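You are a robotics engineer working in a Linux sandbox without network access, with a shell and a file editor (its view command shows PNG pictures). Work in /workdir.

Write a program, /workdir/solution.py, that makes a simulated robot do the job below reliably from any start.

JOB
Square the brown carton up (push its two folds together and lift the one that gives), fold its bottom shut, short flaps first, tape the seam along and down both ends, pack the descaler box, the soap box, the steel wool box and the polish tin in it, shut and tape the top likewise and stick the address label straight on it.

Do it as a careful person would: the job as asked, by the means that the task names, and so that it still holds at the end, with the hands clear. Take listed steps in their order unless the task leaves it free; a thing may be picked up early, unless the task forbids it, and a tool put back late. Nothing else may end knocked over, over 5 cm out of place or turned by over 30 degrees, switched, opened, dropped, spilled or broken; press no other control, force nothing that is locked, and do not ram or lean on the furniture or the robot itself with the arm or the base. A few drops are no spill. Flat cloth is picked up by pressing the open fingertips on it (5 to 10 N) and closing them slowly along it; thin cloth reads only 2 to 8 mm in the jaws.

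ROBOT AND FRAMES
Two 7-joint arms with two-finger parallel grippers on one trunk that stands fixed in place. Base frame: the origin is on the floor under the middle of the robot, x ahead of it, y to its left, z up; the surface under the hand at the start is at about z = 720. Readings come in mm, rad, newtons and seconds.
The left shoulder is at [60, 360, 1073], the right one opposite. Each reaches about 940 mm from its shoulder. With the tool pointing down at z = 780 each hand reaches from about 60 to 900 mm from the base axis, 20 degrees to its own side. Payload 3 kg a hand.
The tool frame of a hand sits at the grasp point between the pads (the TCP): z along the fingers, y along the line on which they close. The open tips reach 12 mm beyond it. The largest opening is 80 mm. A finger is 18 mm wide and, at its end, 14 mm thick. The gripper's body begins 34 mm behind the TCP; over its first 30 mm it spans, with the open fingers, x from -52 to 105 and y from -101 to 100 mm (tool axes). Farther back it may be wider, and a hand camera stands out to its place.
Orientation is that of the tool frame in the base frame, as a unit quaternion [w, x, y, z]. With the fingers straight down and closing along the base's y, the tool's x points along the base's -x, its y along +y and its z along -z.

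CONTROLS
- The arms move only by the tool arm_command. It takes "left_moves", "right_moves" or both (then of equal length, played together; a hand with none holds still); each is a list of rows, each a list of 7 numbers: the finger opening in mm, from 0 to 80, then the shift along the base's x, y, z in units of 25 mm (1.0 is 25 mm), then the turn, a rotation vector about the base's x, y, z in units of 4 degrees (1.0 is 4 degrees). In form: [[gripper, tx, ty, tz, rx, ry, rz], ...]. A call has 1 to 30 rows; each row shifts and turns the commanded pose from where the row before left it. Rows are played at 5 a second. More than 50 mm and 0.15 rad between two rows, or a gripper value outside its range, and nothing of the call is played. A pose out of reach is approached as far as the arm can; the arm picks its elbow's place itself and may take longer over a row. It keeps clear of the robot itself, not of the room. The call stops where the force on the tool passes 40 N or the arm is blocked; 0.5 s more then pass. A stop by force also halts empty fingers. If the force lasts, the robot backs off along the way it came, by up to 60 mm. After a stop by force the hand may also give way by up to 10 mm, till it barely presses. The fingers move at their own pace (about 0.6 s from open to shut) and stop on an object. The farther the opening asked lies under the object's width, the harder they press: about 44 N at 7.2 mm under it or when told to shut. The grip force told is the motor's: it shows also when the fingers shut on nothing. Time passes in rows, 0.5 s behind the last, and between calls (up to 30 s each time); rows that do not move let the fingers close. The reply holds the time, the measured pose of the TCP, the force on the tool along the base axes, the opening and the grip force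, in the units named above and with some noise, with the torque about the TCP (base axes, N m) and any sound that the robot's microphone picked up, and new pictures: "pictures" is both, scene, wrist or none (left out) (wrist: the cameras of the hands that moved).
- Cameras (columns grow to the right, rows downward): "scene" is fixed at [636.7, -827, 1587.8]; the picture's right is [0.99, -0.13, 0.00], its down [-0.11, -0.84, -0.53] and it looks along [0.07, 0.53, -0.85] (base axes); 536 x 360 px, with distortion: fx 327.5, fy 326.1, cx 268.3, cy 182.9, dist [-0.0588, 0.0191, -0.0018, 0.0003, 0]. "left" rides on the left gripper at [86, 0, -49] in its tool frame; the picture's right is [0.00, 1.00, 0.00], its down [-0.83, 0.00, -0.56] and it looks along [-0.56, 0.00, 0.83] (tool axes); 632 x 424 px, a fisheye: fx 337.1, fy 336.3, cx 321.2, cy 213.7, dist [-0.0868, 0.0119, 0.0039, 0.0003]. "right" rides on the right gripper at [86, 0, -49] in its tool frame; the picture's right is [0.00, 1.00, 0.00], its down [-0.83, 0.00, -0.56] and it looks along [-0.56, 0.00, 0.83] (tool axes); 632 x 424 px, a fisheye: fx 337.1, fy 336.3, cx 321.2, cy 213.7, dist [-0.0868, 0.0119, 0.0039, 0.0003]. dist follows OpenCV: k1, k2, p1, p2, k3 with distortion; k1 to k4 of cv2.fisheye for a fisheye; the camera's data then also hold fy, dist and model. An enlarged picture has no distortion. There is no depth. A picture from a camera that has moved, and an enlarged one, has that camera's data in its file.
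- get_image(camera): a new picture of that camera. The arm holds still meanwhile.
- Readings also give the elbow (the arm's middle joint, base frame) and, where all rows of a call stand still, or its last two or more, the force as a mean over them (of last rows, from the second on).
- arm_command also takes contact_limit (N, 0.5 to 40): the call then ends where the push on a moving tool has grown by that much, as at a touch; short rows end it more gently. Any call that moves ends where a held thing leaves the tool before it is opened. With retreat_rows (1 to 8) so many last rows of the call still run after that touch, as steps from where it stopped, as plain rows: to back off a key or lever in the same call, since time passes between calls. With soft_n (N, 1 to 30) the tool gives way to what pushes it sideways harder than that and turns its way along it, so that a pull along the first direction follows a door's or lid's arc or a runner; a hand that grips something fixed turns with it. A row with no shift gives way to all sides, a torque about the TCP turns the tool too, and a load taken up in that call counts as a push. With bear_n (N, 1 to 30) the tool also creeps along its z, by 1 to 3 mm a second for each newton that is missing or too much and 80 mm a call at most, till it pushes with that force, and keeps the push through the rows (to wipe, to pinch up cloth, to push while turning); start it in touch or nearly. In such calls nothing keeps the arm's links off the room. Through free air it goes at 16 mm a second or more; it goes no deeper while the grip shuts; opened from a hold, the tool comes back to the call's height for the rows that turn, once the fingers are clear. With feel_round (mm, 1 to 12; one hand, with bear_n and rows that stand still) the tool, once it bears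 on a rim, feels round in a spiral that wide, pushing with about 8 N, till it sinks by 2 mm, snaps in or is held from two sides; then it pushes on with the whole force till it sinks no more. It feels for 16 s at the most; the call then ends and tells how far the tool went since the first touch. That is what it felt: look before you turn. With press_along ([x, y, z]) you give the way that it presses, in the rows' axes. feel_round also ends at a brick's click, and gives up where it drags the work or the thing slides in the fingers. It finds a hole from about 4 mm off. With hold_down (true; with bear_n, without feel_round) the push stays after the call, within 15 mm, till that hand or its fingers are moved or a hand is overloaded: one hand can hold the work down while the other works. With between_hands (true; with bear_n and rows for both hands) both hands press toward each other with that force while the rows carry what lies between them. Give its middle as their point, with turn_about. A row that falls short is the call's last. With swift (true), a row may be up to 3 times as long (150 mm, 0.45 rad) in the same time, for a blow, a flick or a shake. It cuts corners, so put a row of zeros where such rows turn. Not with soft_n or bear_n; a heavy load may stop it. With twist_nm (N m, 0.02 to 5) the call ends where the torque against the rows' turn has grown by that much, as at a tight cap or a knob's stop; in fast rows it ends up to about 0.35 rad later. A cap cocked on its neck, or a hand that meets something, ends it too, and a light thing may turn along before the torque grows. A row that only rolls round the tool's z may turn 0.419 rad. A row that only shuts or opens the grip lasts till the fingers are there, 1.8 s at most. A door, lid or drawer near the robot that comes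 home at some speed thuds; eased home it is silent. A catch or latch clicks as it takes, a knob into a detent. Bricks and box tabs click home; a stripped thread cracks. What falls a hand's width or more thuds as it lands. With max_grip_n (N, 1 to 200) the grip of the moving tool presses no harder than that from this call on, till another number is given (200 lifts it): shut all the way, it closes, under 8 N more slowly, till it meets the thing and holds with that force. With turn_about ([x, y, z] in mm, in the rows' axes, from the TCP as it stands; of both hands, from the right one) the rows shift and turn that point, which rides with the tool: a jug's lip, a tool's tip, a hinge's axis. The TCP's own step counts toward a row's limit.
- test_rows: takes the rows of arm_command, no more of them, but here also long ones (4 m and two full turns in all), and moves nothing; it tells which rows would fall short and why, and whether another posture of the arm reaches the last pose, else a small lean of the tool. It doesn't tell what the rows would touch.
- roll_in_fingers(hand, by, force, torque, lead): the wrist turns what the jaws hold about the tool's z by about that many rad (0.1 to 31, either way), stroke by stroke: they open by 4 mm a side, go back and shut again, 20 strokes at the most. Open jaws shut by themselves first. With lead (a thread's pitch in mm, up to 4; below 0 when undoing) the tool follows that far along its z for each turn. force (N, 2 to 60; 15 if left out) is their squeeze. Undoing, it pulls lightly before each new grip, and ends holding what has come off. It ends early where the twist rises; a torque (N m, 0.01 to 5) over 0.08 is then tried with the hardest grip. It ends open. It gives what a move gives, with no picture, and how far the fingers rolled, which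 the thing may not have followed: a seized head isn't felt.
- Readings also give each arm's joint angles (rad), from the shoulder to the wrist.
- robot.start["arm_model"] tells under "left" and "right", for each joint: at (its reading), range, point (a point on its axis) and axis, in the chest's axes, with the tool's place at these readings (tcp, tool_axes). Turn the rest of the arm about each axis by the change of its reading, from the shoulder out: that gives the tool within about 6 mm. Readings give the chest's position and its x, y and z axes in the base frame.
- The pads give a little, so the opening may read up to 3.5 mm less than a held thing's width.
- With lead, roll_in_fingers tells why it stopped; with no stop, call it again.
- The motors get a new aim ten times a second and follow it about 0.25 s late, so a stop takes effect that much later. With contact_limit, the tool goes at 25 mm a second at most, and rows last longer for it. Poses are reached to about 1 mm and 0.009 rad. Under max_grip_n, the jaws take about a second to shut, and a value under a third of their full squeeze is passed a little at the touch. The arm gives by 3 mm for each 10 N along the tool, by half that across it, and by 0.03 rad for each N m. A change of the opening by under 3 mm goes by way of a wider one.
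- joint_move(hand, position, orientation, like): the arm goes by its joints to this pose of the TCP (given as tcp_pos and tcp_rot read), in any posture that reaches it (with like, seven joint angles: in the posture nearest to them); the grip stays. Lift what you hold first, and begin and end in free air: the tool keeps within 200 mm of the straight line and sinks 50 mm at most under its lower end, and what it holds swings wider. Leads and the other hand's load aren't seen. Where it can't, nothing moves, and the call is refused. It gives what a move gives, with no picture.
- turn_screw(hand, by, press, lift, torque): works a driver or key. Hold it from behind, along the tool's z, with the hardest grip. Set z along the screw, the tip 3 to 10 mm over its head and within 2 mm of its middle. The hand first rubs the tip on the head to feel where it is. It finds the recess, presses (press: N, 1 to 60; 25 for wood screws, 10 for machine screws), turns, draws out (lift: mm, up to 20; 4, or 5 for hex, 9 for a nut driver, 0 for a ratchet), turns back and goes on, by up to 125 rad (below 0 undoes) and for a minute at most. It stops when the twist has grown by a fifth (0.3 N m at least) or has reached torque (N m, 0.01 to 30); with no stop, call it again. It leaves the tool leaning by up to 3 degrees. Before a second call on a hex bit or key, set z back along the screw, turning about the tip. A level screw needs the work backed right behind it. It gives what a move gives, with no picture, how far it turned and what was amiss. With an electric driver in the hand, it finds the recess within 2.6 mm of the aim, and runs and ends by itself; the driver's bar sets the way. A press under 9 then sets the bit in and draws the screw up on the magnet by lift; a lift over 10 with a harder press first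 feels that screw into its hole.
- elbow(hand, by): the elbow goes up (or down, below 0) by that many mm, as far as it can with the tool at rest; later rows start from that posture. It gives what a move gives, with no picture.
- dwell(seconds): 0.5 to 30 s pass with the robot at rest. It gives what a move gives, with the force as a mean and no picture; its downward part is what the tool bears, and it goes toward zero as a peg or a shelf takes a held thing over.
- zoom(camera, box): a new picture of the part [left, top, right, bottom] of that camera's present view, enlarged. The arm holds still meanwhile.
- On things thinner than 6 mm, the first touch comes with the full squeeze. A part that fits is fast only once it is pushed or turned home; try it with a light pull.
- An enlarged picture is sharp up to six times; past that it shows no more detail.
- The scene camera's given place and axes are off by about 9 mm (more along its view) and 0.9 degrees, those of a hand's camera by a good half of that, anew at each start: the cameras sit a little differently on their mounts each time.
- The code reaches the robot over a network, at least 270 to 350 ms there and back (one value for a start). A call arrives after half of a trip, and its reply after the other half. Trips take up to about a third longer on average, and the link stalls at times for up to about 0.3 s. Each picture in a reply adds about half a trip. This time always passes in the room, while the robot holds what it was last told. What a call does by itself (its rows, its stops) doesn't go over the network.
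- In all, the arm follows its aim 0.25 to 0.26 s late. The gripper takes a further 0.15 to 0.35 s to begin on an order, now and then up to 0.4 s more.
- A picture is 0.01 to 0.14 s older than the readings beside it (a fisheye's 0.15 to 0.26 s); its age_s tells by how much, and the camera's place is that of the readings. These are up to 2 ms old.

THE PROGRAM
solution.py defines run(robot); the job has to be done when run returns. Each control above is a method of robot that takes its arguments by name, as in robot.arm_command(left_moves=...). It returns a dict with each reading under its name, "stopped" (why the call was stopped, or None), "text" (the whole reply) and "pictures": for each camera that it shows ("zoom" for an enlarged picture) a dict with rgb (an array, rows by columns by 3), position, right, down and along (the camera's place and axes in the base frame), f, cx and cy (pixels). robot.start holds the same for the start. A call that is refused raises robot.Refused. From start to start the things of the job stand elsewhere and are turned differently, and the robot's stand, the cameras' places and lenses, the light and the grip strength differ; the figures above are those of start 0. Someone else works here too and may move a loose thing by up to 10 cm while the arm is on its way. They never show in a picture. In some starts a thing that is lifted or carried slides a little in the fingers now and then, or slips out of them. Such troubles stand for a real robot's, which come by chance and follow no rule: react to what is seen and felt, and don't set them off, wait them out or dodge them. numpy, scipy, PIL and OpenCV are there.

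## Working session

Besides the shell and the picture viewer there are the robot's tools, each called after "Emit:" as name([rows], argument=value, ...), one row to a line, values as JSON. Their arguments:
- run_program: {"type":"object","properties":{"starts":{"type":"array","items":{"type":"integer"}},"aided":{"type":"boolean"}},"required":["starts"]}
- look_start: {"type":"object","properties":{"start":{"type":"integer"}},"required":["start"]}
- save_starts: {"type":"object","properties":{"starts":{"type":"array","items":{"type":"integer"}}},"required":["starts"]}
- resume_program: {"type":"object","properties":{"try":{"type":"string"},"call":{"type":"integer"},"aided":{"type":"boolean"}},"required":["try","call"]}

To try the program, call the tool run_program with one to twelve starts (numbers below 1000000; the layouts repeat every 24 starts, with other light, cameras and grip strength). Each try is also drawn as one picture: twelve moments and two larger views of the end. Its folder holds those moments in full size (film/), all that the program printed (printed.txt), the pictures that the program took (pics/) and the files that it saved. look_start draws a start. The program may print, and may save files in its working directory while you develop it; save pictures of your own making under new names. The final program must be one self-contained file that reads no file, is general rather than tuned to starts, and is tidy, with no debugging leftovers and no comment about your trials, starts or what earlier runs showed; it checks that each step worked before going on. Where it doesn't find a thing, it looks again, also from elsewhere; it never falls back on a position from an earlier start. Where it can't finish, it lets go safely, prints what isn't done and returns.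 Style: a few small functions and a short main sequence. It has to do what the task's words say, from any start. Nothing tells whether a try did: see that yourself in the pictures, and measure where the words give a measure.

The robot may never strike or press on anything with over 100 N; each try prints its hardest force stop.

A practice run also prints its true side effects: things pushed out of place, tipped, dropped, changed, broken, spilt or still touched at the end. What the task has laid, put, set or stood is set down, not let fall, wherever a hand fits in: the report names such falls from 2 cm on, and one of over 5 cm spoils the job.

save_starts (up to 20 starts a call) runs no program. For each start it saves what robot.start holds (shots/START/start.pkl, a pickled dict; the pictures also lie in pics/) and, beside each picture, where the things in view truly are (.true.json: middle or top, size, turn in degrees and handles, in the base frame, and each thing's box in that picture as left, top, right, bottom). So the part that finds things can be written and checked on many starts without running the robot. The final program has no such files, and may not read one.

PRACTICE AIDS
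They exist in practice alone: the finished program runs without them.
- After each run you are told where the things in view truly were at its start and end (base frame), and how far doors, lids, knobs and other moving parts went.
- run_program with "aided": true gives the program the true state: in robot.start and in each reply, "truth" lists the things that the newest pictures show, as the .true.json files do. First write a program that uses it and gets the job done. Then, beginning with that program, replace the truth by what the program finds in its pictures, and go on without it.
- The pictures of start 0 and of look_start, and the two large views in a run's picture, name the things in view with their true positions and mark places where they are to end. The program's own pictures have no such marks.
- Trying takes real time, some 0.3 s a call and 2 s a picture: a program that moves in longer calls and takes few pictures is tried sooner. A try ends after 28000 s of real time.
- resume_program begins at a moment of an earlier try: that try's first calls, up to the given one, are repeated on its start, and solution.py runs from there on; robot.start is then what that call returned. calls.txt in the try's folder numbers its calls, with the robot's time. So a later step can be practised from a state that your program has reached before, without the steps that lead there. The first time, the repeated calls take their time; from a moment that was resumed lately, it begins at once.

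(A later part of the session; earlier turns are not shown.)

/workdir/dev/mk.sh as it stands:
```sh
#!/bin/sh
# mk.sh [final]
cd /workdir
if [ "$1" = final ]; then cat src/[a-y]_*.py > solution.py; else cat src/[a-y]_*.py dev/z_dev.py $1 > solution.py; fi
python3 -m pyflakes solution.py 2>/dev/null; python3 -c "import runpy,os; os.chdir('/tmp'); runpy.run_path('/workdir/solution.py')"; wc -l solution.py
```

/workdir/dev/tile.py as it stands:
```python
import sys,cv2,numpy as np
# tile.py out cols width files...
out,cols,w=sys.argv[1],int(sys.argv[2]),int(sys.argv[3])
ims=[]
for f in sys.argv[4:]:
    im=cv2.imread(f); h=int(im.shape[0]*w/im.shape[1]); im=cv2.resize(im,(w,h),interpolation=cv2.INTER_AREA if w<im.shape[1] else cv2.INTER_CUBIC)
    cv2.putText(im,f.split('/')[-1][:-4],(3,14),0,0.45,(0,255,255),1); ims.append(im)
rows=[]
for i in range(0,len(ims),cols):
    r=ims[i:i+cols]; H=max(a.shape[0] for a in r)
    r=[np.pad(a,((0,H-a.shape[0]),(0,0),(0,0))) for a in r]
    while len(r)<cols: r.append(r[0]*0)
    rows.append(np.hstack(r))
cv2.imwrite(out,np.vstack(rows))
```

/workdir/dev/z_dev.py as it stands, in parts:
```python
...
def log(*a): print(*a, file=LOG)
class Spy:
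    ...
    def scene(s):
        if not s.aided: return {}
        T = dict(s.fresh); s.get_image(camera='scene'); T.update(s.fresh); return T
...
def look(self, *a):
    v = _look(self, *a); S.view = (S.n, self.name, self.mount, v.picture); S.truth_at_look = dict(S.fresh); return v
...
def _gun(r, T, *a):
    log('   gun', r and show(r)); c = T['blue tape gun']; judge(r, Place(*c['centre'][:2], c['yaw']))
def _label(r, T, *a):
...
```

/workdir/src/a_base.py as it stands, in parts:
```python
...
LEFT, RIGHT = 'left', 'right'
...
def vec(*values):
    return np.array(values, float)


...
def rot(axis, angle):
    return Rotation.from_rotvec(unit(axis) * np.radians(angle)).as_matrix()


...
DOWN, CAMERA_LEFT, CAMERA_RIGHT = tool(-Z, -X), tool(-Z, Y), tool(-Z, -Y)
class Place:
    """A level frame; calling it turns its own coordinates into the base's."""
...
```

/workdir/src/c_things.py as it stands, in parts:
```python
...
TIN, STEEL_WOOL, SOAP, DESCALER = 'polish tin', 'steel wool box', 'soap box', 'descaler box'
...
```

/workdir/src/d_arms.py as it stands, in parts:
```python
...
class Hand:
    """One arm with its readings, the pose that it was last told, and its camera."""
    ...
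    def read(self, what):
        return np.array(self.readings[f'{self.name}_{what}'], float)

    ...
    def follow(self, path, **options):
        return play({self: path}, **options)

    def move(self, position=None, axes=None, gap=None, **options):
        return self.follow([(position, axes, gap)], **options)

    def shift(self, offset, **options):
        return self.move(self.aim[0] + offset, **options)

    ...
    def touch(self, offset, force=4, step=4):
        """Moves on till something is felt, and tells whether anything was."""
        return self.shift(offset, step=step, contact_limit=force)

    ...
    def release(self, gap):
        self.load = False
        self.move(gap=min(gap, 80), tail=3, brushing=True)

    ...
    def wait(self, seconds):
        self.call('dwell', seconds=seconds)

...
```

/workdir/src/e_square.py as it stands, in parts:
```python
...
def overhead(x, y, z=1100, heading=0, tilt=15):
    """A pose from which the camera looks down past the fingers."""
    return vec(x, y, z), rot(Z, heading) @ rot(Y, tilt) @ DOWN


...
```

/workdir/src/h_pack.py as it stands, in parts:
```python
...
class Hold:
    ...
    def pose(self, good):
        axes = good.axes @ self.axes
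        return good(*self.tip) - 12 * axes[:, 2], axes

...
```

```bash
cd /workdir && awk '/goods.*desc/{f=1} f' runs/058_start12/log.txt | sed -e 's/ M\[[^]]*\]//g' -e 's/ q\[[^]]*\]//g' -e 's/  */ /g' -e "s/'//g" | cut -c1-200 | head -40
```

```text
 goods [1.0, 24.0, -22.0] [(poli, [2.0, -47.0, -79.0], 9.0, 0), (stee, [88.0, 35.0, -70.0], -89.0, 0), (soap, [1.0, 38.0, -78.0], -91.0, 0), (desc, [3.0, 32.0, -37.0], -91.0, 0)]
324 814s shut_top/find_open:705 r[631,-312,1073] F[0,1,0] g80.0 TXT [right hand out of reach, approached as far as the arm can: row 22 (row 22: joint 2, 7 at its end (1 is at the shoulder); short by 1
 box ((630.6,-310.4/-0.2 s0.46), [0.0, 9.0]) ([626.0, -224.0, 772.0], -1.0, 90) {leftT: 10, backwall: 92, backB: 90, frontB: 90, rightB: 90}
 ERR(3.0,0.1/0.8)
327 817s level_short/fold_short:745 r[614,-313,1054] F[0,0,0] g60.8 TXT [right hand out of reach, approached as far as the arm can: row 1 (row 1: joint 2, 7 at its end (1 is at the shoulder); short by
328 819s level_short/fold_short:746 r[613,-312,1036] F[-1,0,0] g0.1 
329 820s level_short/fold_short:747 r[608,-313,1029] F[1,0,0] g0.1 TXT [right hand out of reach, approached as far as the arm can: row 1 (row 1: joint 2, 7 at its end (1 is at the shoulder); short by 
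330 821s level_short/fold_short:748 r[606,-313,1019] F[0,1,0] g0.1 TXT [right hand out of reach, approached as far as the arm can: row 1 (row 1: joint 2, 7 at its end (1 is at the shoulder); short by 
331 823s level_short/find_open:705 r[607,-312,1021] F[0,0,0] g79.8 TXT [right hand out of reach, approached as far as the arm can: row 1 (row 1: joint 2, 7 at its end (1 is at the shoulder); short by 
 box ((630.0,-310.0/-0.0 s0.46), [0.0, 9.0]) ([626.0, -224.0, 772.0], -1.0, 90) {leftT: 10, backwall: 92, leftB: 90, frontB: 90, backB: 90}
 ERR(2.4,0.5/1.0)
334 826s level_short/fold_short:745 r[599,-313,1014] F[0,0,0] g52.9 TXT [right hand out of reach, approached as far as the arm can: row 1 (row 1: joint 2, 7 at its end (1 is at the shoulder); short by
335 829s level_short/fold_short:746 r[598,-312,996] F[1,-1,0] g0.5 
336 830s level_short/fold_short:747 r[597,-312,995] F[0,0,0] g0.5 TXT [right hand out of reach, approached as far as the arm can: row 1 (row 1: joint 2, 7 at its end (1 is at the shoulder); short by 3
337 832s level_short/fold_short:748 r[597,-312,984] F[0,0,0] g0.5 TXT [right hand out of reach, approached as far as the arm can: row 1 (row 1: joint 2, 7 at its end (1 is at the shoulder); short by 3
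338 833s level_short/find_open:705 r[597,-311,988] F[1,1,1] g79.5 TXT [right hand out of reach, approached as far as the arm can: row 1 (row 1: joint 2, 7 at its end (1 is at the shoulder); short by 2
 box ((631.0,-309.0/-0.3 s0.45), [0.0, 75.0]) ([626.0, -224.0, 772.0], -1.0, 90) {leftT: 10, backwall: 92, leftB: 90, frontB: 90, backB: 90}
 ERR(3.4,1.5/0.7)
 OVERRIDDEN
341 836s level_short/fold_short:745 r[588,-312,982] F[0,0,0] g44.3 TXT [right hand out of reach, approached as far as the arm can: row 1 (row 1: joint 2, 7 at its end (1 is at the shoulder); short by 
342 839s level_short/fold_short:746 r[588,-312,964] F[0,0,0] g0.0 
343 841s level_short/fold_short:747 r[586,-312,963] F[0,0,-1] g0.0 TXT [right hand out of reach, approached as far as the arm can: row 1 (row 1: joint 2, 7 at its end (1 is at the shoulder); short by 
344 842s level_short/fold_short:748 r[585,-312,952] F[0,-1,0] g0.0 TXT [right hand out of reach, approached as far as the arm can: row 1 (row 1: joint 2, 7 at its end (1 is at the shoulder); short by 
345 843s level_short/find_open:705 r[588,-309,962] F[0,0,0] g79.7 TXT [right hand out of reach, approached as far as the arm can: row 1 (row 1: joint 2, 7 at its end (1 is at the shoulder); short by 3
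 box ((632.0,-312.5/-1.2 s0.43), [-1.5, 82.5]) ([626.0, -224.0, 772.0], -1.0, 90) {leftT: 10, backwall: 92, leftB: 90, frontB: 90, backB: 90}
 ERR(4.4,-2.0/-0.2)
 OVERRIDDEN
348 846s level_short/fold_short:745 r[579,-312,958] F[1,1,0] g52.4 TXT [right hand out of reach, approached as far as the arm can: row 1 (row 1: joint 2, 7 at its end (1 is at the shoulder); short by 
349 848s level_short/fold_short:746 r[579,-311,940] F[0,0,0] g0.2 
350 849s level_short/fold_short:747 r[576,-312,939] F[0,0,1] g0.2 TXT [right hand out of reach, approached as far as the arm can: row 1 (row 1: joint 2, 7 at its end (1 is at the shoulder); short by 3
351 850s level_short/fold_short:748 r[576,-312,930] F[1,0,0] g0.2 TXT [right hand out of reach, approached as far as the arm can: row 1 (row 1: joint 2, 7 at its end (1 is at the shoulder); short by 3
352 852s level_short/find_open:705 r[578,-310,938] F[0,0,0] g79.8 TXT [right hand out of reach, approached as far as the arm can: row 1 (row 1: joint 2, 7 at its end (1 is at the shoulder); short by 2
 box ((631.2,-309.1/-0.5 s0.35), [60.0, 75.0]) ([626.0, -224.0, 772.0], -1.0, 90) {leftT: 10, backwall: 92, leftB: 90, frontB: 90, backB: 90}
 ERR(3.6,1.4/0.5)
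 OVERRIDDEN
355 856s level_short/fold_short:745 r[568,-313,937] F[0,1,1] g44.4 TXT [right hand out of reach, approached as far as the arm can: row 1 (row 1: joint 2, 7 at its end (1 is at the shoulder); short by 
356 858s level_short/fold_short:746 r[568,-312,919] F[-1,-1,0] g0.0 
357 859s level_short/fold_short:747 r[564,-313,919] F[0,-1,0] g0.0 TXT [right hand out of reach, approached as far as the arm can: row 1 (row 1: joint 2, 7 at its end (1 is at the shoulder); short by 
358 860s level_short/fold_short:748 r[565,-313,912] F[1,1,-1] g0.0 TXT [right hand out of reach, approached as far as the arm can: row 1 (row 1: joint 2, 7 at its end (1 is at the shoulder); short by 
359 861s level_short/find_open:705 r[568,-311,923] F[0,0,0] g80.0 TXT [right hand out of reach, approached as far as the arm can: row 1 (row 1: joint 2, 7 at its end (1 is at the shoulder); short by 3
```

```bash
cd /workdir
cat > dev/gun1.py <<'EOF'
def run(robot):
    global S
    S = Spy(robot); left, right = Hand(S, LEFT), Hand(S, RIGHT)
    left.move(vec(480, 260, 1080), DOWN)
    def tr(n):
        right.look(); T = dict(S.fresh)
        if n not in T: T = S.scene()
        return T[n]
    def gun():
        right.look(*overhead(620, -630, 1080)); t = S.fresh['blue tape gun']; return Place(*t['centre'][:2], t['yaw'])
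    out = []
    try:
        for tag, grip, pitch, step in (('A', vec(-52, -17, 31), 0, 45), ('B', vec(-44, -17, 26), 0, 10), ('C', vec(-46, -17, 31), -14, 45)):
            g = gun(); ax = g.axes @ rot(Y, pitch) @ DOWN
            right.move(g(*grip) + 50 * Z, ax, 56); tch = right.touch(-50 * Z, 6); right.grip(19, 25)
            f = right.read('finger_force'); right.shift(40 * Z, step=step); right.shift(160 * Z); a = tr('blue tape gun')['tilt']
            right.follow([(right.aim[0] + o, None, 0) for o in (vec(0, 200, 50), vec(0, 0, 0))] * 2); right.wait(5); t = tr('blue tape gun'); p, R = right.pose()
            out.append(f"{tag} f{f:.0f} {'T' * tch} tilt {a}>{t['tilt']} {np.round(rot(Y, pitch) @ DOWN @ R.T @ (vec(*t['centre']) - p) + grip).astype(int).tolist()}")
            right.move(g(*grip) + 30 * Z, tail=1); right.touch(-40 * Z); right.release(56); right.shift(200 * Z)
        right.look(*overhead(600, -40, 1040)); T0 = dict(S.fresh); t = T0[TIN]; p0 = vec(*t['centre'])
        right.move(p0 + 120 * Z, DOWN, 68); t1 = tr(TIN); p0 = vec(*t1['centre']); out.append(f"tin moved {np.round(p0 - t['centre']).tolist()}")
        right.move(p0 + 12 * Z, step=15, tail=2); right.grip(25, 65, 30); out.append(f"f{right.read('finger_force'):.0f}"); right.shift(200 * Z)
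        for k in range(3):
            p, R = right.pose(); out.append(str(np.round(vec(*tr(TIN)['centre']) - p).astype(int).tolist()))
            right.follow([(right.aim[0] + o, None, 0) for o in (vec(-50, -200, 50), vec(0, 0, 0))] * 2, tail=2)
        right.move(p0 + 20 * Z); right.touch(-20 * Z); right.release(68); right.shift(100 * Z)
    except Exception as e: out.append(repr(e)[:150]); log(traceback.format_exc())
    print(' | '.join(out).replace(', ', ','))
EOF
sh dev/mk.sh dev/gun1.py
```

```text
1444 solution.py
```

Emit:
run_program(starts=[3,100,101,102,103,104,105,106], aided=true)

```text
start 3: the program ran to its end; ended at 19 s after 10 calls; force stops 0; side effects: none; picture: runs/059_start3/film.png
truly, at the start (base frame, mm): brown carton middle [711.0, -297.0, 722.0], turned -75.0 degrees; descaler box middle [702.0, 74.0, 751.0], turned 78.0 degrees; brown carton inside top [668.0, -309.0, 808.0], turned -75.0 degrees; soap box middle [678.0, -33.0, 742.0], turned 78.0 degrees; steel wool box middle [792.0, 54.0, 747.0], turned 78.0 degrees; polish tin middle [768.0, -53.0, 741.0], turned -12.0 degrees; address label middle [907.0, 71.0, 795.0], turned -84.0 degrees; orange t-shirt middle [678.0, 315.0, 751.0]; grey board middle [734.0, 11.0, 723.0], turned -12.0 degrees; brown carton left bottom flap middle [615.0, -288.0, 729.0], turned to 0.0 degrees (shut 90.0, open 0.0); brown carton front bottom flap middle [620.0, -322.0, 722.0], turned to 0.0 degrees (shut 90.0, open 0.0); wash basket middle [800.0, 305.0, 762.0], turned -90.0 degrees; brown carton back bottom flap middle [666.0, -486.0, 732.0], turned to 0.0 degrees (shut 90.0, open 0.0); brown carton left wall middle [701.0, -264.0, 729.0], turned to 2.0 degrees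 (shut 90.0, open 0.0); label feeder middle [933.0, 74.0, 757.0], turned -84.0 degrees
truly, at the end (base frame, mm): brown carton middle [711.0, -297.0, 722.0], turned -75.0 degrees; descaler box middle [702.0, 74.0, 751.0], turned 78.0 degrees; brown carton inside top [668.0, -309.0, 808.0], turned -75.0 degrees; soap box middle [678.0, -33.0, 742.0], turned 78.0 degrees; steel wool box middle [792.0, 54.0, 747.0], turned 78.0 degrees; polish tin middle [768.0, -53.0, 741.0], turned -12.0 degrees; address label middle [907.0, 71.0, 795.0], turned -84.0 degrees; blue tape gun middle [612.0, -744.0, 769.0], turned 47.0 degrees; brown carton right bottom flap middle [679.0, -519.0, 725.0], turned to -0.0 degrees (shut 90.0, open 0.0); brown carton back bottom flap middle [666.0, -486.0, 732.0], turned to 0.0 degrees (shut 90.0, open 0.0); brown carton back wall middle [756.0, -461.0, 732.0], turned to 178.0 degrees (shut 90.0, open 0.0); orange t-shirt middle [678.0, 315.0, 751.0]; brown carton back top flap middle [847.0, -436.0, 732.0], turned to 0.0 degrees (shut 90.0, open 0.0)
truly, parts that move: brown carton left bottom flap turns from 90 (shut) to 0 (open) degrees: 0 at the start, 0 to 0 on the way, 0 at the end; brown carton front bottom flap turns from 90 (shut) to 0 (open) degrees: 0 at the start, 0 to 0 on the way, 0 at the end; brown carton back bottom flap turns from 90 (shut) to 0 (open) degrees: 0 at the start, 0 to 0 on the way, 0 at the end; brown carton left wall turns from 90 (shut) to 0 (open) degrees: 2 at the start, 2 to 2 on the way, 2 at the end; brown carton back wall turns from 90 (shut) to 0 (open) degrees: 178 at the start, 178 to 178 on the way, 178 at the end; brown carton back top flap turns from 90 (shut) to 0 (open) degrees: 0 at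 the start, 0 to 0 on the way, 0 at the end; brown carton right bottom flap turns from 90 (shut) to 0 (open) degrees: -0 at the start, -0 to -0 on the way, -0 at the end
Stopped('stopped in row 1 (right hand): the held thing left the tool; the commanded pose is now the measured one')

start 100: the program ran to its end; ended at 153 s after 63 calls; force stops 0; side effects: none; picture: runs/059_start100/film.png
truly, at the start (base frame, mm): brown carton middle [667.0, -359.0, 722.0], turned -89.0 degrees; descaler box middle [725.0, -41.0, 751.0], turned 4.0 degrees; brown carton inside top [622.0, -361.0, 808.0], turned -89.0 degrees; soap box middle [615.0, -49.0, 742.0], turned 4.0 degrees; steel wool box middle [732.0, -132.0, 747.0], turned 4.0 degrees; polish tin middle [622.0, -141.0, 741.0], turned -86.0 degrees; address label middle [874.0, -74.0, 795.0], turned -97.0 degrees; brown carton back bottom flap middle [577.0, -532.0, 732.0], turned to 0.0 degrees (shut 90.0, open 0.0); brown carton right bottom flap middle [582.0, -567.0, 725.0], turned to -0.0 degrees (shut 90.0, open 0.0); brown carton front bottom flap middle [573.0, -362.0, 722.0], turned to 0.0 degrees (shut 90.0, open 0.0); brown carton back wall middle [671.0, -529.0, 732.0], turned to 178.0 degrees (shut 90.0, open 0.0); brown carton left bottom flap middle [576.0, -327.0, 729.0], turned to 0.0 degrees (shut 90.0, open 0.0); brown carton right wall middle [672.0, -565.0, 725.0], turned to 2.0 degrees (shut 90.0, open 0.0); orange t-shirt middle [678.0, 215.0, 751.0]; brown carton left wall middle [666.0, -324.0, 729.0], turned to 2.0 degrees (shut 90.0, open 0.0); grey board middle [674.0, -90.0, 723.0], turned -86.0 degrees
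truly, at the end (base frame, mm): brown carton middle [667.0, -359.0, 722.0], turned -89.0 degrees; descaler box middle [725.0, -41.0, 751.0], turned 4.0 degrees; brown carton inside top [622.0, -361.0, 808.0], turned -89.0 degrees; soap box middle [615.0, -49.0, 742.0], turned 4.0 degrees; steel wool box middle [732.0, -132.0, 747.0], turned 4.0 degrees; polish tin middle [622.0, -141.0, 741.0], turned -85.0 degrees; address label middle [874.0, -74.0, 795.0], turned -97.0 degrees; grey board middle [674.0, -90.0, 723.0], turned -86.0 degrees; brown carton left wall middle [666.0, -324.0, 729.0], turned to 2.0 degrees (shut 90.0, open 0.0); brown carton left bottom flap middle [576.0, -327.0, 729.0], turned to 0.0 degrees (shut 90.0, open 0.0); brown carton left top flap middle [756.0, -322.0, 729.0], turned to 0.0 degrees (shut 90.0, open 0.0); brown carton front bottom flap middle [573.0, -362.0, 722.0], turned to 0.0 degrees (shut 90.0, open 0.0); brown carton front top flap middle [761.0, -357.0, 722.0], turned to 0.0 degrees (shut 90.0, open 0.0); label feeder middle [900.0, -77.0, 757.0], turned -97.0 degrees; orange t-shirt middle [678.0, 215.0, 751.0]; wash basket middle [800.0, 205.0, 762.0], turned -90.0 degrees
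truly, parts that move: brown carton back bottom flap turns from 90 (shut) to 0 (open) degrees: 0 at the start, 0 to 0 on the way, 0 at the end; brown carton right bottom flap turns from 90 (shut) to 0 (open) degrees: -0 at the start, -0 to -0 on the way, -0 at the end; brown carton front bottom flap turns from 90 (shut) to 0 (open) degrees: 0 at the start, 0 to 0 on the way, 0 at the end; brown carton back wall turns from 90 (shut) to 0 (open) degrees: 178 at the start, 178 to 178 on the way, 178 at the end; brown carton left bottom flap turns from 90 (shut) to 0 (open) degrees: 0 at the start, 0 to 0 on the way, 0 at the end; brown carton right wall turns from 90 (shut) to 0 (open) degrees: 2 at the start, 2 to 2 on the way, 2 at the end; brown carton left wall turns from 90 (shut) to 0 (open) degrees: 2 at the start, 2 to 2 on the way, 2 at the end; brown carton back top flap turns from 90 (shut) to 0 (open) degrees: 0 at the start, 0 to 0 on the way, 0 at the end
A f41  tilt 0>0 [1,0,27] | B f41  tilt 0>0 [3,0,28] | C f41  tilt 0>0 [-1,0,29] | tin moved [0.0,0.0,0.0] | f24 | [-2,0,-11] | [-2,0,-11] | [-2,0,-11]

start 101: the program ran to its end; ended at 145 s after 63 calls; force stops 0; side effects: none; picture: runs/059_start101/film.png
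truly, at the start (base frame, mm): brown carton middle [687.0, -231.0, 722.0], turned -81.0 degrees; descaler box middle [751.0, 84.0, 751.0], turned -14.0 degrees; brown carton inside top [643.0, -238.0, 808.0], turned -81.0 degrees; soap box middle [644.0, 111.0, 742.0], turned -14.0 degrees; steel wool box middle [728.0, -5.0, 747.0], turned -14.0 degrees; polish tin middle [622.0, 22.0, 741.0], turned -104.0 degrees; address label middle [869.0, 77.0, 795.0], turned -90.0 degrees; brown carton back bottom flap middle [622.0, -414.0, 732.0], turned to 0.0 degrees (shut 90.0, open 0.0); brown carton right bottom flap middle [632.0, -448.0, 725.0], turned to -0.0 degrees (shut 90.0, open 0.0); brown carton back wall middle [715.0, -399.0, 732.0], turned to 178.0 degrees (shut 90.0, open 0.0); brown carton front bottom flap middle [594.0, -246.0, 722.0], turned to 0.0 degrees (shut 90.0, open 0.0); brown carton right wall middle [720.0, -433.0, 725.0], turned to 2.0 degrees (shut 90.0, open 0.0); orange t-shirt middle [678.0, 365.0, 751.0]; brown carton left bottom flap middle [592.0, -211.0, 729.0], turned to 0.0 degrees (shut 90.0, open 0.0); brown carton left wall middle [681.0, -196.0, 729.0], turned to 2.0 degrees (shut 90.0, open 0.0); grey board middle [686.0, 54.0, 723.0], turned -104.0 degrees
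truly, at the end (base frame, mm): brown carton middle [687.0, -231.0, 722.0], turned -81.0 degrees; descaler box middle [751.0, 84.0, 751.0], turned -14.0 degrees; brown carton inside top [643.0, -238.0, 808.0], turned -81.0 degrees; soap box middle [644.0, 111.0, 742.0], turned -14.0 degrees; steel wool box middle [728.0, -5.0, 747.0], turned -14.0 degrees; polish tin middle [624.0, 22.0, 741.0], turned -104.0 degrees; address label middle [869.0, 77.0, 795.0], turned -90.0 degrees; grey board middle [686.0, 54.0, 723.0], turned -104.0 degrees; brown carton left wall middle [681.0, -196.0, 729.0], turned to 2.0 degrees (shut 90.0, open 0.0); brown carton left bottom flap middle [592.0, -211.0, 729.0], turned to 0.0 degrees (shut 90.0, open 0.0); brown carton left top flap middle [770.0, -182.0, 729.0], turned to 0.0 degrees (shut 90.0, open 0.0); label feeder middle [895.0, 77.0, 757.0], turned -90.0 degrees; brown carton front bottom flap middle [594.0, -246.0, 722.0], turned to 0.0 degrees (shut 90.0, open 0.0); brown carton front top flap middle [779.0, -216.0, 722.0], turned to 0.0 degrees (shut 90.0, open 0.0); orange t-shirt middle [678.0, 365.0, 751.0]; wash basket middle [800.0, 355.0, 762.0], turned -90.0 degrees
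truly, parts that move: brown carton back bottom flap turns from 90 (shut) to 0 (open) degrees: 0 at the start, 0 to 0 on the way, 0 at the end; brown carton right bottom flap turns from 90 (shut) to 0 (open) degrees: -0 at the start, -0 to -0 on the way, -0 at the end; brown carton back wall turns from 90 (shut) to 0 (open) degrees: 178 at the start, 178 to 178 on the way, 178 at the end; brown carton front bottom flap turns from 90 (shut) to 0 (open) degrees: 0 at the start, 0 to 0 on the way, 0 at the end; brown carton right wall turns from 90 (shut) to 0 (open) degrees: 2 at the start, 2 to 2 on the way, 2 at the end; brown carton left bottom flap turns from 90 (shut) to 0 (open) degrees: 0 at the start, 0 to 0 on the way, 0 at the end; brown carton left wall turns from 90 (shut) to 0 (open) degrees: 2 at the start, 2 to 2 on the way, 2 at the end; brown carton back top flap turns from 90 (shut) to 0 (open) degrees: 0 at the start, 0 to 0 on the way, 0 at the end
A f27  tilt 26>26 [-3,0,7] | B f27  tilt 2>2 [0,0,26] | C f27  tilt 5>5 [-1,1,26] | tin moved [0.0,0.0,0.0] | f26 | [1,0,-12] | [1,0,-14] | [0,0,-13]

start 102: the program ran to its end; ended at 140 s after 60 calls; force stops 1, the hardest at 40 N; side effects: parcel polish is still touched; wash basket is still touched; picture: runs/059_start102/film.png
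truly, at the start (base frame, mm): brown carton middle [747.0, -272.0, 722.0], turned -97.0 degrees; descaler box middle [701.0, -45.0, 751.0], turned -98.0 degrees; brown carton inside top [702.0, -267.0, 808.0], turned -97.0 degrees; soap box middle [717.0, 64.0, 742.0], turned -98.0 degrees; steel wool box middle [610.0, -31.0, 747.0], turned -98.0 degrees; polish tin middle [626.0, 78.0, 741.0], turned 172.0 degrees; address label middle [852.0, 66.0, 795.0], turned -94.0 degrees; orange t-shirt middle [678.0, 315.0, 751.0]; grey board middle [664.0, 16.0, 723.0], turned 172.0 degrees; wash basket middle [800.0, 305.0, 762.0], turned -90.0 degrees; brown carton front bottom flap middle [654.0, -261.0, 722.0], turned to 0.0 degrees (shut 90.0, open 0.0); brown carton left bottom flap middle [662.0, -227.0, 729.0], turned to 0.0 degrees (shut 90.0, open 0.0); brown carton back bottom flap middle [634.0, -430.0, 732.0], turned to 0.0 degrees (shut 90.0, open 0.0); label feeder middle [878.0, 64.0, 757.0], turned -94.0 degrees; brown carton left wall middle [751.0, -238.0, 729.0], turned to 2.0 degrees (shut 90.0, open 0.0); brown carton back wall middle [727.0, -441.0, 732.0], turned to 178.0 degrees (shut 90.0, open 0.0)
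truly, at the end (base frame, mm): brown carton middle [747.0, -272.0, 722.0], turned -97.0 degrees; descaler box middle [701.0, -45.0, 751.0], turned -98.0 degrees; brown carton inside top [702.0, -267.0, 808.0], turned -97.0 degrees; soap box middle [717.0, 64.0, 742.0], turned -98.0 degrees; steel wool box middle [610.0, -31.0, 747.0], turned -98.0 degrees; polish tin middle [624.0, 78.0, 747.0], turned 171.0 degrees; address label middle [852.0, 66.0, 795.0], turned -94.0 degrees; grey board middle [664.0, 16.0, 723.0], turned 172.0 degrees; orange t-shirt middle [679.0, 316.0, 751.0]; label feeder middle [878.0, 64.0, 757.0], turned -94.0 degrees; wash basket middle [801.0, 307.0, 762.0], turned -90.0 degrees; brown carton left bottom flap middle [662.0, -227.0, 729.0], turned to 0.0 degrees (shut 90.0, open 0.0); brown carton left wall middle [751.0, -238.0, 729.0], turned to 2.0 degrees (shut 90.0, open 0.0); brown carton front bottom flap middle [654.0, -261.0, 722.0], turned to 0.0 degrees (shut 90.0, open 0.0); teal t-shirt middle [931.0, 304.0, 756.0]; brown carton left top flap middle [840.0, -248.0, 729.0], turned to 0.0 degrees (shut 90.0, open 0.0)
truly, parts that move: brown carton front bottom flap turns from 90 (shut) to 0 (open) degrees: 0 at the start, 0 to 0 on the way, 0 at the end; brown carton left bottom flap turns from 90 (shut) to 0 (open) degrees: 0 at the start, 0 to 0 on the way, 0 at the end; brown carton back bottom flap turns from 90 (shut) to 0 (open) degrees: 0 at the start, 0 to 0 on the way, 0 at the end; brown carton left wall turns from 90 (shut) to 0 (open) degrees: 2 at the start, 2 to 2 on the way, 2 at the end; brown carton back wall turns from 90 (shut) to 0 (open) degrees: 178 at the start, 178 to 178 on the way, 178 at the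 end; brown carton back top flap turns from 90 (shut) to 0 (open) degrees: 0 at the start, 0 to 0 on the way, 0 at the end; brown carton right wall turns from 90 (shut) to 0 (open) degrees: 2 at the start, 2 to 2 on the way, 2 at the end; brown carton right bottom flap turns from 90 (shut) to 0 (open) degrees: -0 at the start, -0 to -0 on the way, -0 at the end
A f32  tilt 0>0 [1,1,29] | B f32  tilt 0>0 [0,0,30] | C f32  tilt 0>0 [2,1,30] | tin moved [0.0,0.0,0.0] | f32 | [-3,-1,-24] | [-4,-1,-25] | [-4,0,-24] | Stopped('stopped in row 5 (right hand): the force on the tool passed its limit at 40 N (the readings are from after the stop); the commanded pose is n

start 103: the program ran to its end; ended at 144 s after 63 calls; force stops 0; side effects: none; picture: runs/059_start103/film.png
truly, at the start (base frame, mm): brown carton middle [705.0, -239.0, 722.0], turned -106.0 degrees; descaler box middle [736.0, 135.0, 751.0], turned -3.0 degrees; brown carton inside top [662.0, -227.0, 808.0], turned -106.0 degrees; soap box middle [627.0, 141.0, 742.0], turned -3.0 degrees; steel wool box middle [731.0, 43.0, 747.0], turned -3.0 degrees; polish tin middle [621.0, 50.0, 741.0], turned -93.0 degrees; address label middle [863.0, 94.0, 795.0], turned -87.0 degrees; brown carton back bottom flap middle [569.0, -377.0, 732.0], turned to 0.0 degrees (shut 90.0, open 0.0); brown carton back wall middle [659.0, -403.0, 732.0], turned to 178.0 degrees (shut 90.0, open 0.0); brown carton front bottom flap middle [614.0, -214.0, 722.0], turned to 0.0 degrees (shut 90.0, open 0.0); brown carton left bottom flap middle [628.0, -181.0, 729.0], turned to 0.0 degrees (shut 90.0, open 0.0); grey board middle [679.0, 93.0, 723.0], turned -93.0 degrees; brown carton back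 top flap middle [749.0, -428.0, 732.0], turned to 0.0 degrees (shut 90.0, open 0.0); brown carton left wall middle [714.0, -205.0, 729.0], turned to 2.0 degrees (shut 90.0, open 0.0); brown carton front top flap middle [795.0, -264.0, 722.0], turned to 0.0 degrees (shut 90.0, open 0.0); brown carton left top flap middle [801.0, -229.0, 729.0], turned to 0.0 degrees (shut 90.0, open 0.0)
truly, at the end (base frame, mm): brown carton middle [705.0, -239.0, 722.0], turned -106.0 degrees; descaler box middle [736.0, 135.0, 751.0], turned -3.0 degrees; brown carton inside top [662.0, -227.0, 808.0], turned -106.0 degrees; soap box middle [627.0, 141.0, 742.0], turned -3.0 degrees; steel wool box middle [731.0, 43.0, 747.0], turned -3.0 degrees; polish tin middle [622.0, 50.0, 741.0], turned -93.0 degrees; address label middle [863.0, 94.0, 795.0], turned -87.0 degrees; grey board middle [679.0, 93.0, 723.0], turned -93.0 degrees; brown carton left bottom flap middle [628.0, -181.0, 729.0], turned to 0.0 degrees (shut 90.0, open 0.0); label feeder middle [888.0, 95.0, 757.0], turned -87.0 degrees; brown carton front bottom flap middle [614.0, -214.0, 722.0], turned to 0.0 degrees (shut 90.0, open 0.0); brown carton left wall middle [714.0, -205.0, 729.0], turned to 2.0 degrees (shut 90.0, open 0.0); orange t-shirt middle [678.0, 365.0, 751.0]; brown carton left top flap middle [801.0, -229.0, 729.0], turned to 0.0 degrees (shut 90.0, open 0.0); wash basket middle [800.0, 355.0, 762.0], turned -90.0 degrees; brown carton front top flap middle [795.0, -264.0, 722.0], turned to 0.0 degrees (shut 90.0, open 0.0)
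truly, parts that move: brown carton back bottom flap turns from 90 (shut) to 0 (open) degrees: 0 at the start, 0 to 0 on the way, 0 at the end; brown carton back wall turns from 90 (shut) to 0 (open) degrees: 178 at the start, 178 to 178 on the way, 178 at the end; brown carton front bottom flap turns from 90 (shut) to 0 (open) degrees: 0 at the start, 0 to 0 on the way, 0 at the end; brown carton left bottom flap turns from 90 (shut) to 0 (open) degrees: 0 at the start, 0 to 0 on the way, 0 at the end; brown carton back top flap turns from 90 (shut) to 0 (open) degrees: 0 at the start, 0 to 0 on the way, 0 at the end; brown carton left wall turns from 90 (shut) to 0 (open) degrees: 2 at the start, 2 to 2 on the way, 2 at the end; brown carton front top flap turns from 90 (shut) to 0 (open) degrees: 0 at the start, 0 to 0 on the way, 0 at the end; brown carton left top flap turns from 90 (shut) to 0 (open) degrees: 0 at the start, 0 to 0 on the way, 0 at the end
A f23  tilt 16>16 [-6,0,11] | B f23  tilt 3>6 [-2,0,-2] | C f23  tilt 7>7 [2,0,23] | tin moved [0.0,0.0,0.0] | f23 | [3,1,-13] | [2,0,-13] | [3,0,-12]

start 104: the program ran to its end; ended at 151 s after 63 calls; force stops 0; side effects: none; picture: runs/059_start104/film.png
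truly, at the start (base frame, mm): brown carton middle [684.0, -276.0, 722.0], turned -67.0 degrees; descaler box middle [734.0, 75.0, 751.0], turned -5.0 degrees; brown carton inside top [643.0, -294.0, 808.0], turned -67.0 degrees; soap box middle [625.0, 84.0, 742.0], turned -5.0 degrees; steel wool box middle [727.0, -17.0, 747.0], turned -5.0 degrees; polish tin middle [617.0, -8.0, 741.0], turned -95.0 degrees; address label middle [864.0, 68.0, 795.0], turned -89.0 degrees; brown carton left bottom flap middle [587.0, -279.0, 729.0], turned to 0.0 degrees (shut 90.0, open 0.0); brown carton front bottom flap middle [597.0, -313.0, 722.0], turned to 0.0 degrees (shut 90.0, open 0.0); brown carton left wall middle [670.0, -244.0, 729.0], turned to 2.0 degrees (shut 90.0, open 0.0); brown carton back bottom flap middle [664.0, -469.0, 732.0], turned to 0.0 degrees (shut 90.0, open 0.0); grey board middle [676.0, 34.0, 723.0], turned -95.0 degrees; orange t-shirt middle [678.0, 315.0, 751.0]; brown carton left top flap middle [753.0, -208.0, 729.0], turned to 0.0 degrees (shut 90.0, open 0.0); brown carton back wall middle [750.0, -432.0, 732.0], turned to 178.0 degrees (shut 90.0, open 0.0); brown carton front top flap middle [770.0, -239.0, 722.0], turned to 0.0 degrees (shut 90.0, open 0.0)
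truly, at the end (base frame, mm): brown carton middle [684.0, -276.0, 722.0], turned -67.0 degrees; descaler box middle [734.0, 75.0, 751.0], turned -5.0 degrees; brown carton inside top [643.0, -294.0, 808.0], turned -67.0 degrees; soap box middle [625.0, 84.0, 742.0], turned -5.0 degrees; steel wool box middle [727.0, -17.0, 747.0], turned -5.0 degrees; polish tin middle [621.0, -8.0, 741.0], turned -95.0 degrees; address label middle [864.0, 68.0, 795.0], turned -89.0 degrees; grey board middle [676.0, 34.0, 723.0], turned -95.0 degrees; brown carton left top flap middle [753.0, -208.0, 729.0], turned to 0.0 degrees (shut 90.0, open 0.0); brown carton left wall middle [670.0, -244.0, 729.0], turned to 2.0 degrees (shut 90.0, open 0.0); label feeder middle [890.0, 68.0, 757.0], turned -89.0 degrees; brown carton left bottom flap middle [587.0, -279.0, 729.0], turned to 0.0 degrees (shut 90.0, open 0.0); brown carton front top flap middle [770.0, -239.0, 722.0], turned to 0.0 degrees (shut 90.0, open 0.0); brown carton front bottom flap middle [597.0, -313.0, 722.0], turned to 0.0 degrees (shut 90.0, open 0.0); orange t-shirt middle [678.0, 315.0, 751.0]; wash basket middle [800.0, 305.0, 762.0], turned -90.0 degrees
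truly, parts that move: brown carton left bottom flap turns from 90 (shut) to 0 (open) degrees: 0 at the start, 0 to 0 on the way, 0 at the end; brown carton front bottom flap turns from 90 (shut) to 0 (open) degrees: 0 at the start, 0 to 0 on the way, 0 at the end; brown carton left wall turns from 90 (shut) to 0 (open) degrees: 2 at the start, 2 to 2 on the way, 2 at the end; brown carton back bottom flap turns from 90 (shut) to 0 (open) degrees: 0 at the start, 0 to 0 on the way, 0 at the end; brown carton left top flap turns from 90 (shut) to 0 (open) degrees: 0 at the start, 0 to 0 on the way, 0 at the end; brown carton back wall turns from 90 (shut) to 0 (open) degrees: 178 at the start, 178 to 178 on the way, 178 at the end; brown carton front top flap turns from 90 (shut) to 0 (open) degrees: 0 at the start, 0 to 0 on the way, 0 at the end; brown carton back top flap turns from 90 (shut) to 0 (open) degrees: 0 at the start, 0 to 0 on the way, 0 at the end
A f39  tilt 0>0 [-1,1,28] | B f39  tilt 0>0 [1,0,29] | C f39  tilt 0>0 [-2,0,30] | tin moved [0.0,0.0,0.0] | f26 | [1,0,-13] | [0,0,-14] | [1,0,-13]

start 105: the program ran to its end; ended at 149 s after 63 calls; force stops 0; side effects: none; picture: runs/059_start105/film.png
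truly, at the start (base frame, mm): brown carton middle [755.0, -222.0, 722.0], turned -84.0 degrees; descaler box middle [737.0, 139.0, 751.0], turned -5.0 degrees; brown carton inside top [710.0, -227.0, 808.0], turned -84.0 degrees; soap box middle [627.0, 148.0, 742.0], turned -5.0 degrees; steel wool box middle [729.0, 48.0, 747.0], turned -5.0 degrees; polish tin middle [620.0, 56.0, 741.0], turned -95.0 degrees; address label middle [857.0, 102.0, 795.0], turned -89.0 degrees; grey board middle [678.0, 99.0, 723.0], turned -95.0 degrees; orange t-shirt middle [678.0, 365.0, 751.0]; label feeder middle [883.0, 102.0, 757.0], turned -89.0 degrees; wash basket middle [800.0, 355.0, 762.0], turned -90.0 degrees; brown carton front bottom flap middle [661.0, -232.0, 722.0], turned to 0.0 degrees (shut 90.0, open 0.0); brown carton left bottom flap middle [661.0, -197.0, 729.0], turned to 0.0 degrees (shut 90.0, open 0.0); brown carton back bottom flap middle [680.0, -401.0, 732.0], turned to 0.0 degrees (shut 90.0, open 0.0); brown carton left wall middle [751.0, -187.0, 729.0], turned to 2.0 degrees (shut 90.0, open 0.0); brown carton right bottom flap middle [687.0, -435.0, 725.0], turned to -0.0 degrees (shut 90.0, open 0.0)
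truly, at the end (base frame, mm): brown carton middle [755.0, -222.0, 722.0], turned -84.0 degrees; descaler box middle [737.0, 139.0, 751.0], turned -5.0 degrees; brown carton inside top [710.0, -227.0, 808.0], turned -84.0 degrees; soap box middle [627.0, 148.0, 742.0], turned -5.0 degrees; steel wool box middle [729.0, 48.0, 747.0], turned -5.0 degrees; polish tin middle [620.0, 57.0, 741.0], turned -95.0 degrees; address label middle [857.0, 102.0, 795.0], turned -89.0 degrees; grey board middle [678.0, 99.0, 723.0], turned -95.0 degrees; brown carton left bottom flap middle [661.0, -197.0, 729.0], turned to 0.0 degrees (shut 90.0, open 0.0); label feeder middle [883.0, 102.0, 757.0], turned -89.0 degrees; brown carton left wall middle [751.0, -187.0, 729.0], turned to 2.0 degrees (shut 90.0, open 0.0); brown carton front bottom flap middle [661.0, -232.0, 722.0], turned to 0.0 degrees (shut 90.0, open 0.0); orange t-shirt middle [678.0, 365.0, 751.0]; brown carton left top flap middle [840.0, -177.0, 729.0], turned to 0.0 degrees (shut 90.0, open 0.0); wash basket middle [800.0, 355.0, 762.0], turned -90.0 degrees; brown carton front top flap middle [848.0, -212.0, 722.0], turned to 0.0 degrees (shut 90.0, open 0.0)
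truly, parts that move: brown carton front bottom flap turns from 90 (shut) to 0 (open) degrees: 0 at the start, 0 to 0 on the way, 0 at the end; brown carton left bottom flap turns from 90 (shut) to 0 (open) degrees: 0 at the start, 0 to 0 on the way, 0 at the end; brown carton back bottom flap turns from 90 (shut) to 0 (open) degrees: 0 at the start, 0 to 0 on the way, 0 at the end; brown carton left wall turns from 90 (shut) to 0 (open) degrees: 2 at the start, 2 to 2 on the way, 2 at the end; brown carton right bottom flap turns from 90 (shut) to 0 (open) degrees: -0 at the start, -0 to -0 on the way, -0 at the end; brown carton back wall turns from 90 (shut) to 0 (open) degrees: 178 at the start, 178 to 178 on the way, 178 at the end; brown carton back top flap turns from 90 (shut) to 0 (open) degrees: 0 at the start, 0 to 0 on the way, 0 at the end; brown carton right wall turns from 90 (shut) to 0 (open) degrees: 2 at the start, 2 to 2 on the way, 2 at the end
A f30  tilt 0>0 [0,0,26] | B f31  tilt 0>0 [-1,1,27] | C f31  tilt 0>0 [0,0,30] | tin moved [0.0,0.0,0.0] | f31 | [0,0,-10] | [0,0,-11] | [0,0,-10]

start 106: the program ran to its end; ended at 17 s after 8 calls; force stops 0; side effects: none; picture: runs/059_start106/film.png
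truly, at the start (base frame, mm): brown carton middle [761.0, -216.0, 722.0], turned -95.0 degrees; descaler box middle [753.0, 75.0, 751.0], turned 0.0 degrees; brown carton inside top [717.0, -213.0, 808.0], turned -95.0 degrees; soap box middle [643.0, 76.0, 742.0], turned 0.0 degrees; steel wool box middle [753.0, -17.0, 747.0], turned 0.0 degrees; polish tin middle [643.0, -16.0, 741.0], turned -90.0 degrees; address label middle [873.0, 31.0, 795.0], turned -83.0 degrees; orange t-shirt middle [678.0, 315.0, 751.0]; grey board middle [698.0, 30.0, 723.0], turned -90.0 degrees; brown carton back bottom flap middle [653.0, -378.0, 732.0], turned to 0.0 degrees (shut 90.0, open 0.0); wash basket middle [800.0, 305.0, 762.0], turned -90.0 degrees; brown carton front bottom flap middle [668.0, -209.0, 722.0], turned to 0.0 degrees (shut 90.0, open 0.0); brown carton right bottom flap middle [654.0, -413.0, 725.0], turned to -0.0 degrees (shut 90.0, open 0.0); brown carton left bottom flap middle [675.0, -174.0, 729.0], turned to 0.0 degrees (shut 90.0, open 0.0); label feeder middle [899.0, 34.0, 757.0], turned -83.0 degrees; brown carton back wall middle [747.0, -386.0, 732.0], turned to 178.0 degrees (shut 90.0, open 0.0)
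truly, at the end (base frame, mm): brown carton middle [761.0, -216.0, 722.0], turned -95.0 degrees; descaler box middle [753.0, 75.0, 751.0], turned 0.0 degrees; brown carton inside top [717.0, -213.0, 808.0], turned -95.0 degrees; soap box middle [643.0, 76.0, 742.0], turned 0.0 degrees; steel wool box middle [753.0, -17.0, 747.0], turned 0.0 degrees; polish tin middle [643.0, -16.0, 741.0], turned -90.0 degrees; address label middle [873.0, 31.0, 795.0], turned -83.0 degrees; blue tape gun middle [712.0, -720.0, 749.0], turned 20.0 degrees; brown carton right wall middle [744.0, -421.0, 725.0], turned to 2.0 degrees (shut 90.0, open 0.0); brown carton right bottom flap middle [654.0, -413.0, 725.0], turned to -0.0 degrees (shut 90.0, open 0.0); brown carton right top flap middle [833.0, -428.0, 725.0], turned to -0.0 degrees (shut 90.0, open 0.0); brown carton back wall middle [747.0, -386.0, 732.0], turned to 178.0 degrees (shut 90.0, open 0.0); brown carton back bottom flap middle [653.0, -378.0, 732.0], turned to 0.0 degrees (shut 90.0, open 0.0); brown carton back top flap middle [840.0, -394.0, 732.0], turned to 0.0 degrees (shut 90.0, open 0.0); orange t-shirt middle [678.0, 315.0, 751.0]
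truly, parts that move: brown carton back bottom flap turns from 90 (shut) to 0 (open) degrees: 0 at the start, 0 to 0 on the way, 0 at the end; brown carton front bottom flap turns from 90 (shut) to 0 (open) degrees: 0 at the start, 0 to 0 on the way, 0 at the end; brown carton right bottom flap turns from 90 (shut) to 0 (open) degrees: -0 at the start, -0 to -0 on the way, -0 at the end; brown carton left bottom flap turns from 90 (shut) to 0 (open) degrees: 0 at the start, 0 to 0 on the way, 0 at the end; brown carton back wall turns from 90 (shut) to 0 (open) degrees: 178 at the start, 178 to 178 on the way, 178 at the end; brown carton back top flap turns from 90 (shut) to 0 (open) degrees: 0 at the start, 0 to 0 on the way, 0 at the end; brown carton right wall turns from 90 (shut) to 0 (open) degrees: 2 at the start, 2 to 2 on the way, 2 at the end; brown carton right top flap turns from 90 (shut) to 0 (open) degrees: -0 at the start, -0 to -0 on the way, -0 at the end
Stopped('stopped in row 2 (right hand): the held thing left the tool; the commanded pose is now the measured one')
```

```bash
cd /workdir; for s in 3 106; do cut -c1-220 runs/059_start$s/log.txt | head -9; cat runs/059_start$s/calls.txt | tail -4 | cut -c1-250; done; sed -n 13,30p runs/059_start103/log.txt | cut -c1-200
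```

```text
1 2s   l[480,260,1079] F[0,0,0] M[-0.0,-0.0,-0.0] g80.0  
2 4s gun:1426  r[619,-630,1080] F[0,0,-1] M[-0.0,-0.0,0.0] g80.0  
4 8s   r[673,-724,802] F[0,0,0] M[0.0,0.0,-0.0] g55.5  
5 12s   r[672,-726,752] F[0,-1,-1] M[0.0,0.0,-0.0] g55.5  
6 15s   r[672,-725,752] F[-1,0,1] M[0.0,0.3,-0.0] g22.0  
7 16s   r[671,-725,789] F[0,0,-6] M[-0.1,0.3,0.0] g22.1  
8 18s   r[672,-724,952] F[0,0,0] M[-0.0,-0.0,0.0] g0.1  
10 19s   r[673,-723,952] F[0,1,1] M[-0.1,0.0,0.0] g0.1 STOP row 1 (right hand): the held thing left the tool; the commanded pose is now the measured  
Traceback (most recent call last):
7 15.9 s arm_command
8 17.5 s arm_command
9 17.9 s get_image
10 19.1 s arm_command
1 2s   l[481,259,1080] F[0,0,1] M[0.0,0.0,0.0] g80.3  
2 5s gun:1426  r[620,-630,1080] F[1,0,0] M[0.0,0.0,-0.0] g79.8  
4 8s   r[679,-740,803] F[0,0,1] M[-0.0,-0.0,-0.0] g56.3  
5 12s   r[679,-741,752] F[0,0,0] M[0.0,0.0,0.0] g56.3  
6 14s   r[679,-741,752] F[1,0,0] M[-0.2,0.2,0.0] g21.9  
7 15s   r[678,-740,791] F[0,1,-2] M[0.0,-0.0,-0.0] g27.4  
8 16s   r[677,-741,801] F[-1,-1,1] M[0.1,-0.1,0.0] g0.2 STOP row 2 (right hand): the held thing left the tool; the commanded pose is now the measured  
Traceback (most recent call last):
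  File "solution.py", line 1432, in run
5 11.6 s arm_command
6 14.2 s arm_command
7 15.2 s arm_command
8 16.4 s arm_command
16 36s   r[676,-667,955] F[-1,0,0] M[0.0,-0.0,0.0] g56.1  
17 38s gun:1426  r[619,-630,1079] F[0,-1,0] M[-0.0,-0.0,0.0] g79.7  
19 41s   r[688,-667,797] F[-1,0,0] M[0.0,0.0,-0.0] g55.8  
20 45s   r[685,-666,747] F[0,0,1] M[0.0,0.0,0.0] g55.8  
21 48s   r[685,-666,747] F[-2,1,1] M[0.0,0.2,0.0] g22.0  
22 49s   r[685,-666,786] F[0,1,-4] M[-0.2,0.3,-0.0] g21.7  
23 51s   r[685,-664,947] F[1,-1,-5] M[-0.1,0.3,-0.0] g21.7  
25 56s   r[685,-662,949] F[1,1,-3] M[-0.2,0.2,-0.0] g21.7  
26 62s     
28 65s   r[687,-666,777] F[0,1,-3] M[-0.1,-0.1,0.0] g21.7  
29 66s   r[688,-665,773] F[1,0,-2] M[0.0,-0.0,0.0] g21.7 touch 
30 68s   r[688,-665,773] F[0,1,0] M[0.0,0.0,0.0] g55.9  
31 70s   r[687,-666,974] F[1,0,0] M[0.0,0.0,0.0] g55.9  
32 72s gun:1426  r[621,-629,1080] F[1,0,-1] M[0.0,0.0,-0.0] g79.6  
34 75s   r[681,-669,801] F[0,-1,-1] M[0.0,0.0,0.0] g55.6  
35 79s   r[683,-669,751] F[1,0,-1] M[-0.0,-0.0,0.0] g55.6  
36 81s   r[683,-669,751] F[0,0,0] M[-0.0,-0.0,0.1] g21.8  
37 82s   r[681,-668,791] F[1,1,-3] M[-0.2,0.3,0.0] g21.8  
```

```bash
cd /workdir && ls runs/059_start103/pics/*right.png | head -12; python3 dev/tile.py /tmp/a.png 4 470 $(ls runs/059_start103/pics/*right.png | sed -n '3,4p;6,7p;9,10p') runs/059_start106/film/1[01]*.png
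```

```text
runs/059_start103/pics/000_right.png
runs/059_start103/pics/003_right.png
runs/059_start103/pics/011_right.png
runs/059_start103/pics/016_right.png
runs/059_start103/pics/023_right.png
runs/059_start103/pics/031_right.png
runs/059_start103/pics/036_right.png
runs/059_start103/pics/043_right.png
runs/059_start103/pics/051_right.png
runs/059_start103/pics/056_right.png
runs/059_start103/pics/064_right.png
runs/059_start103/pics/066_right.png
```

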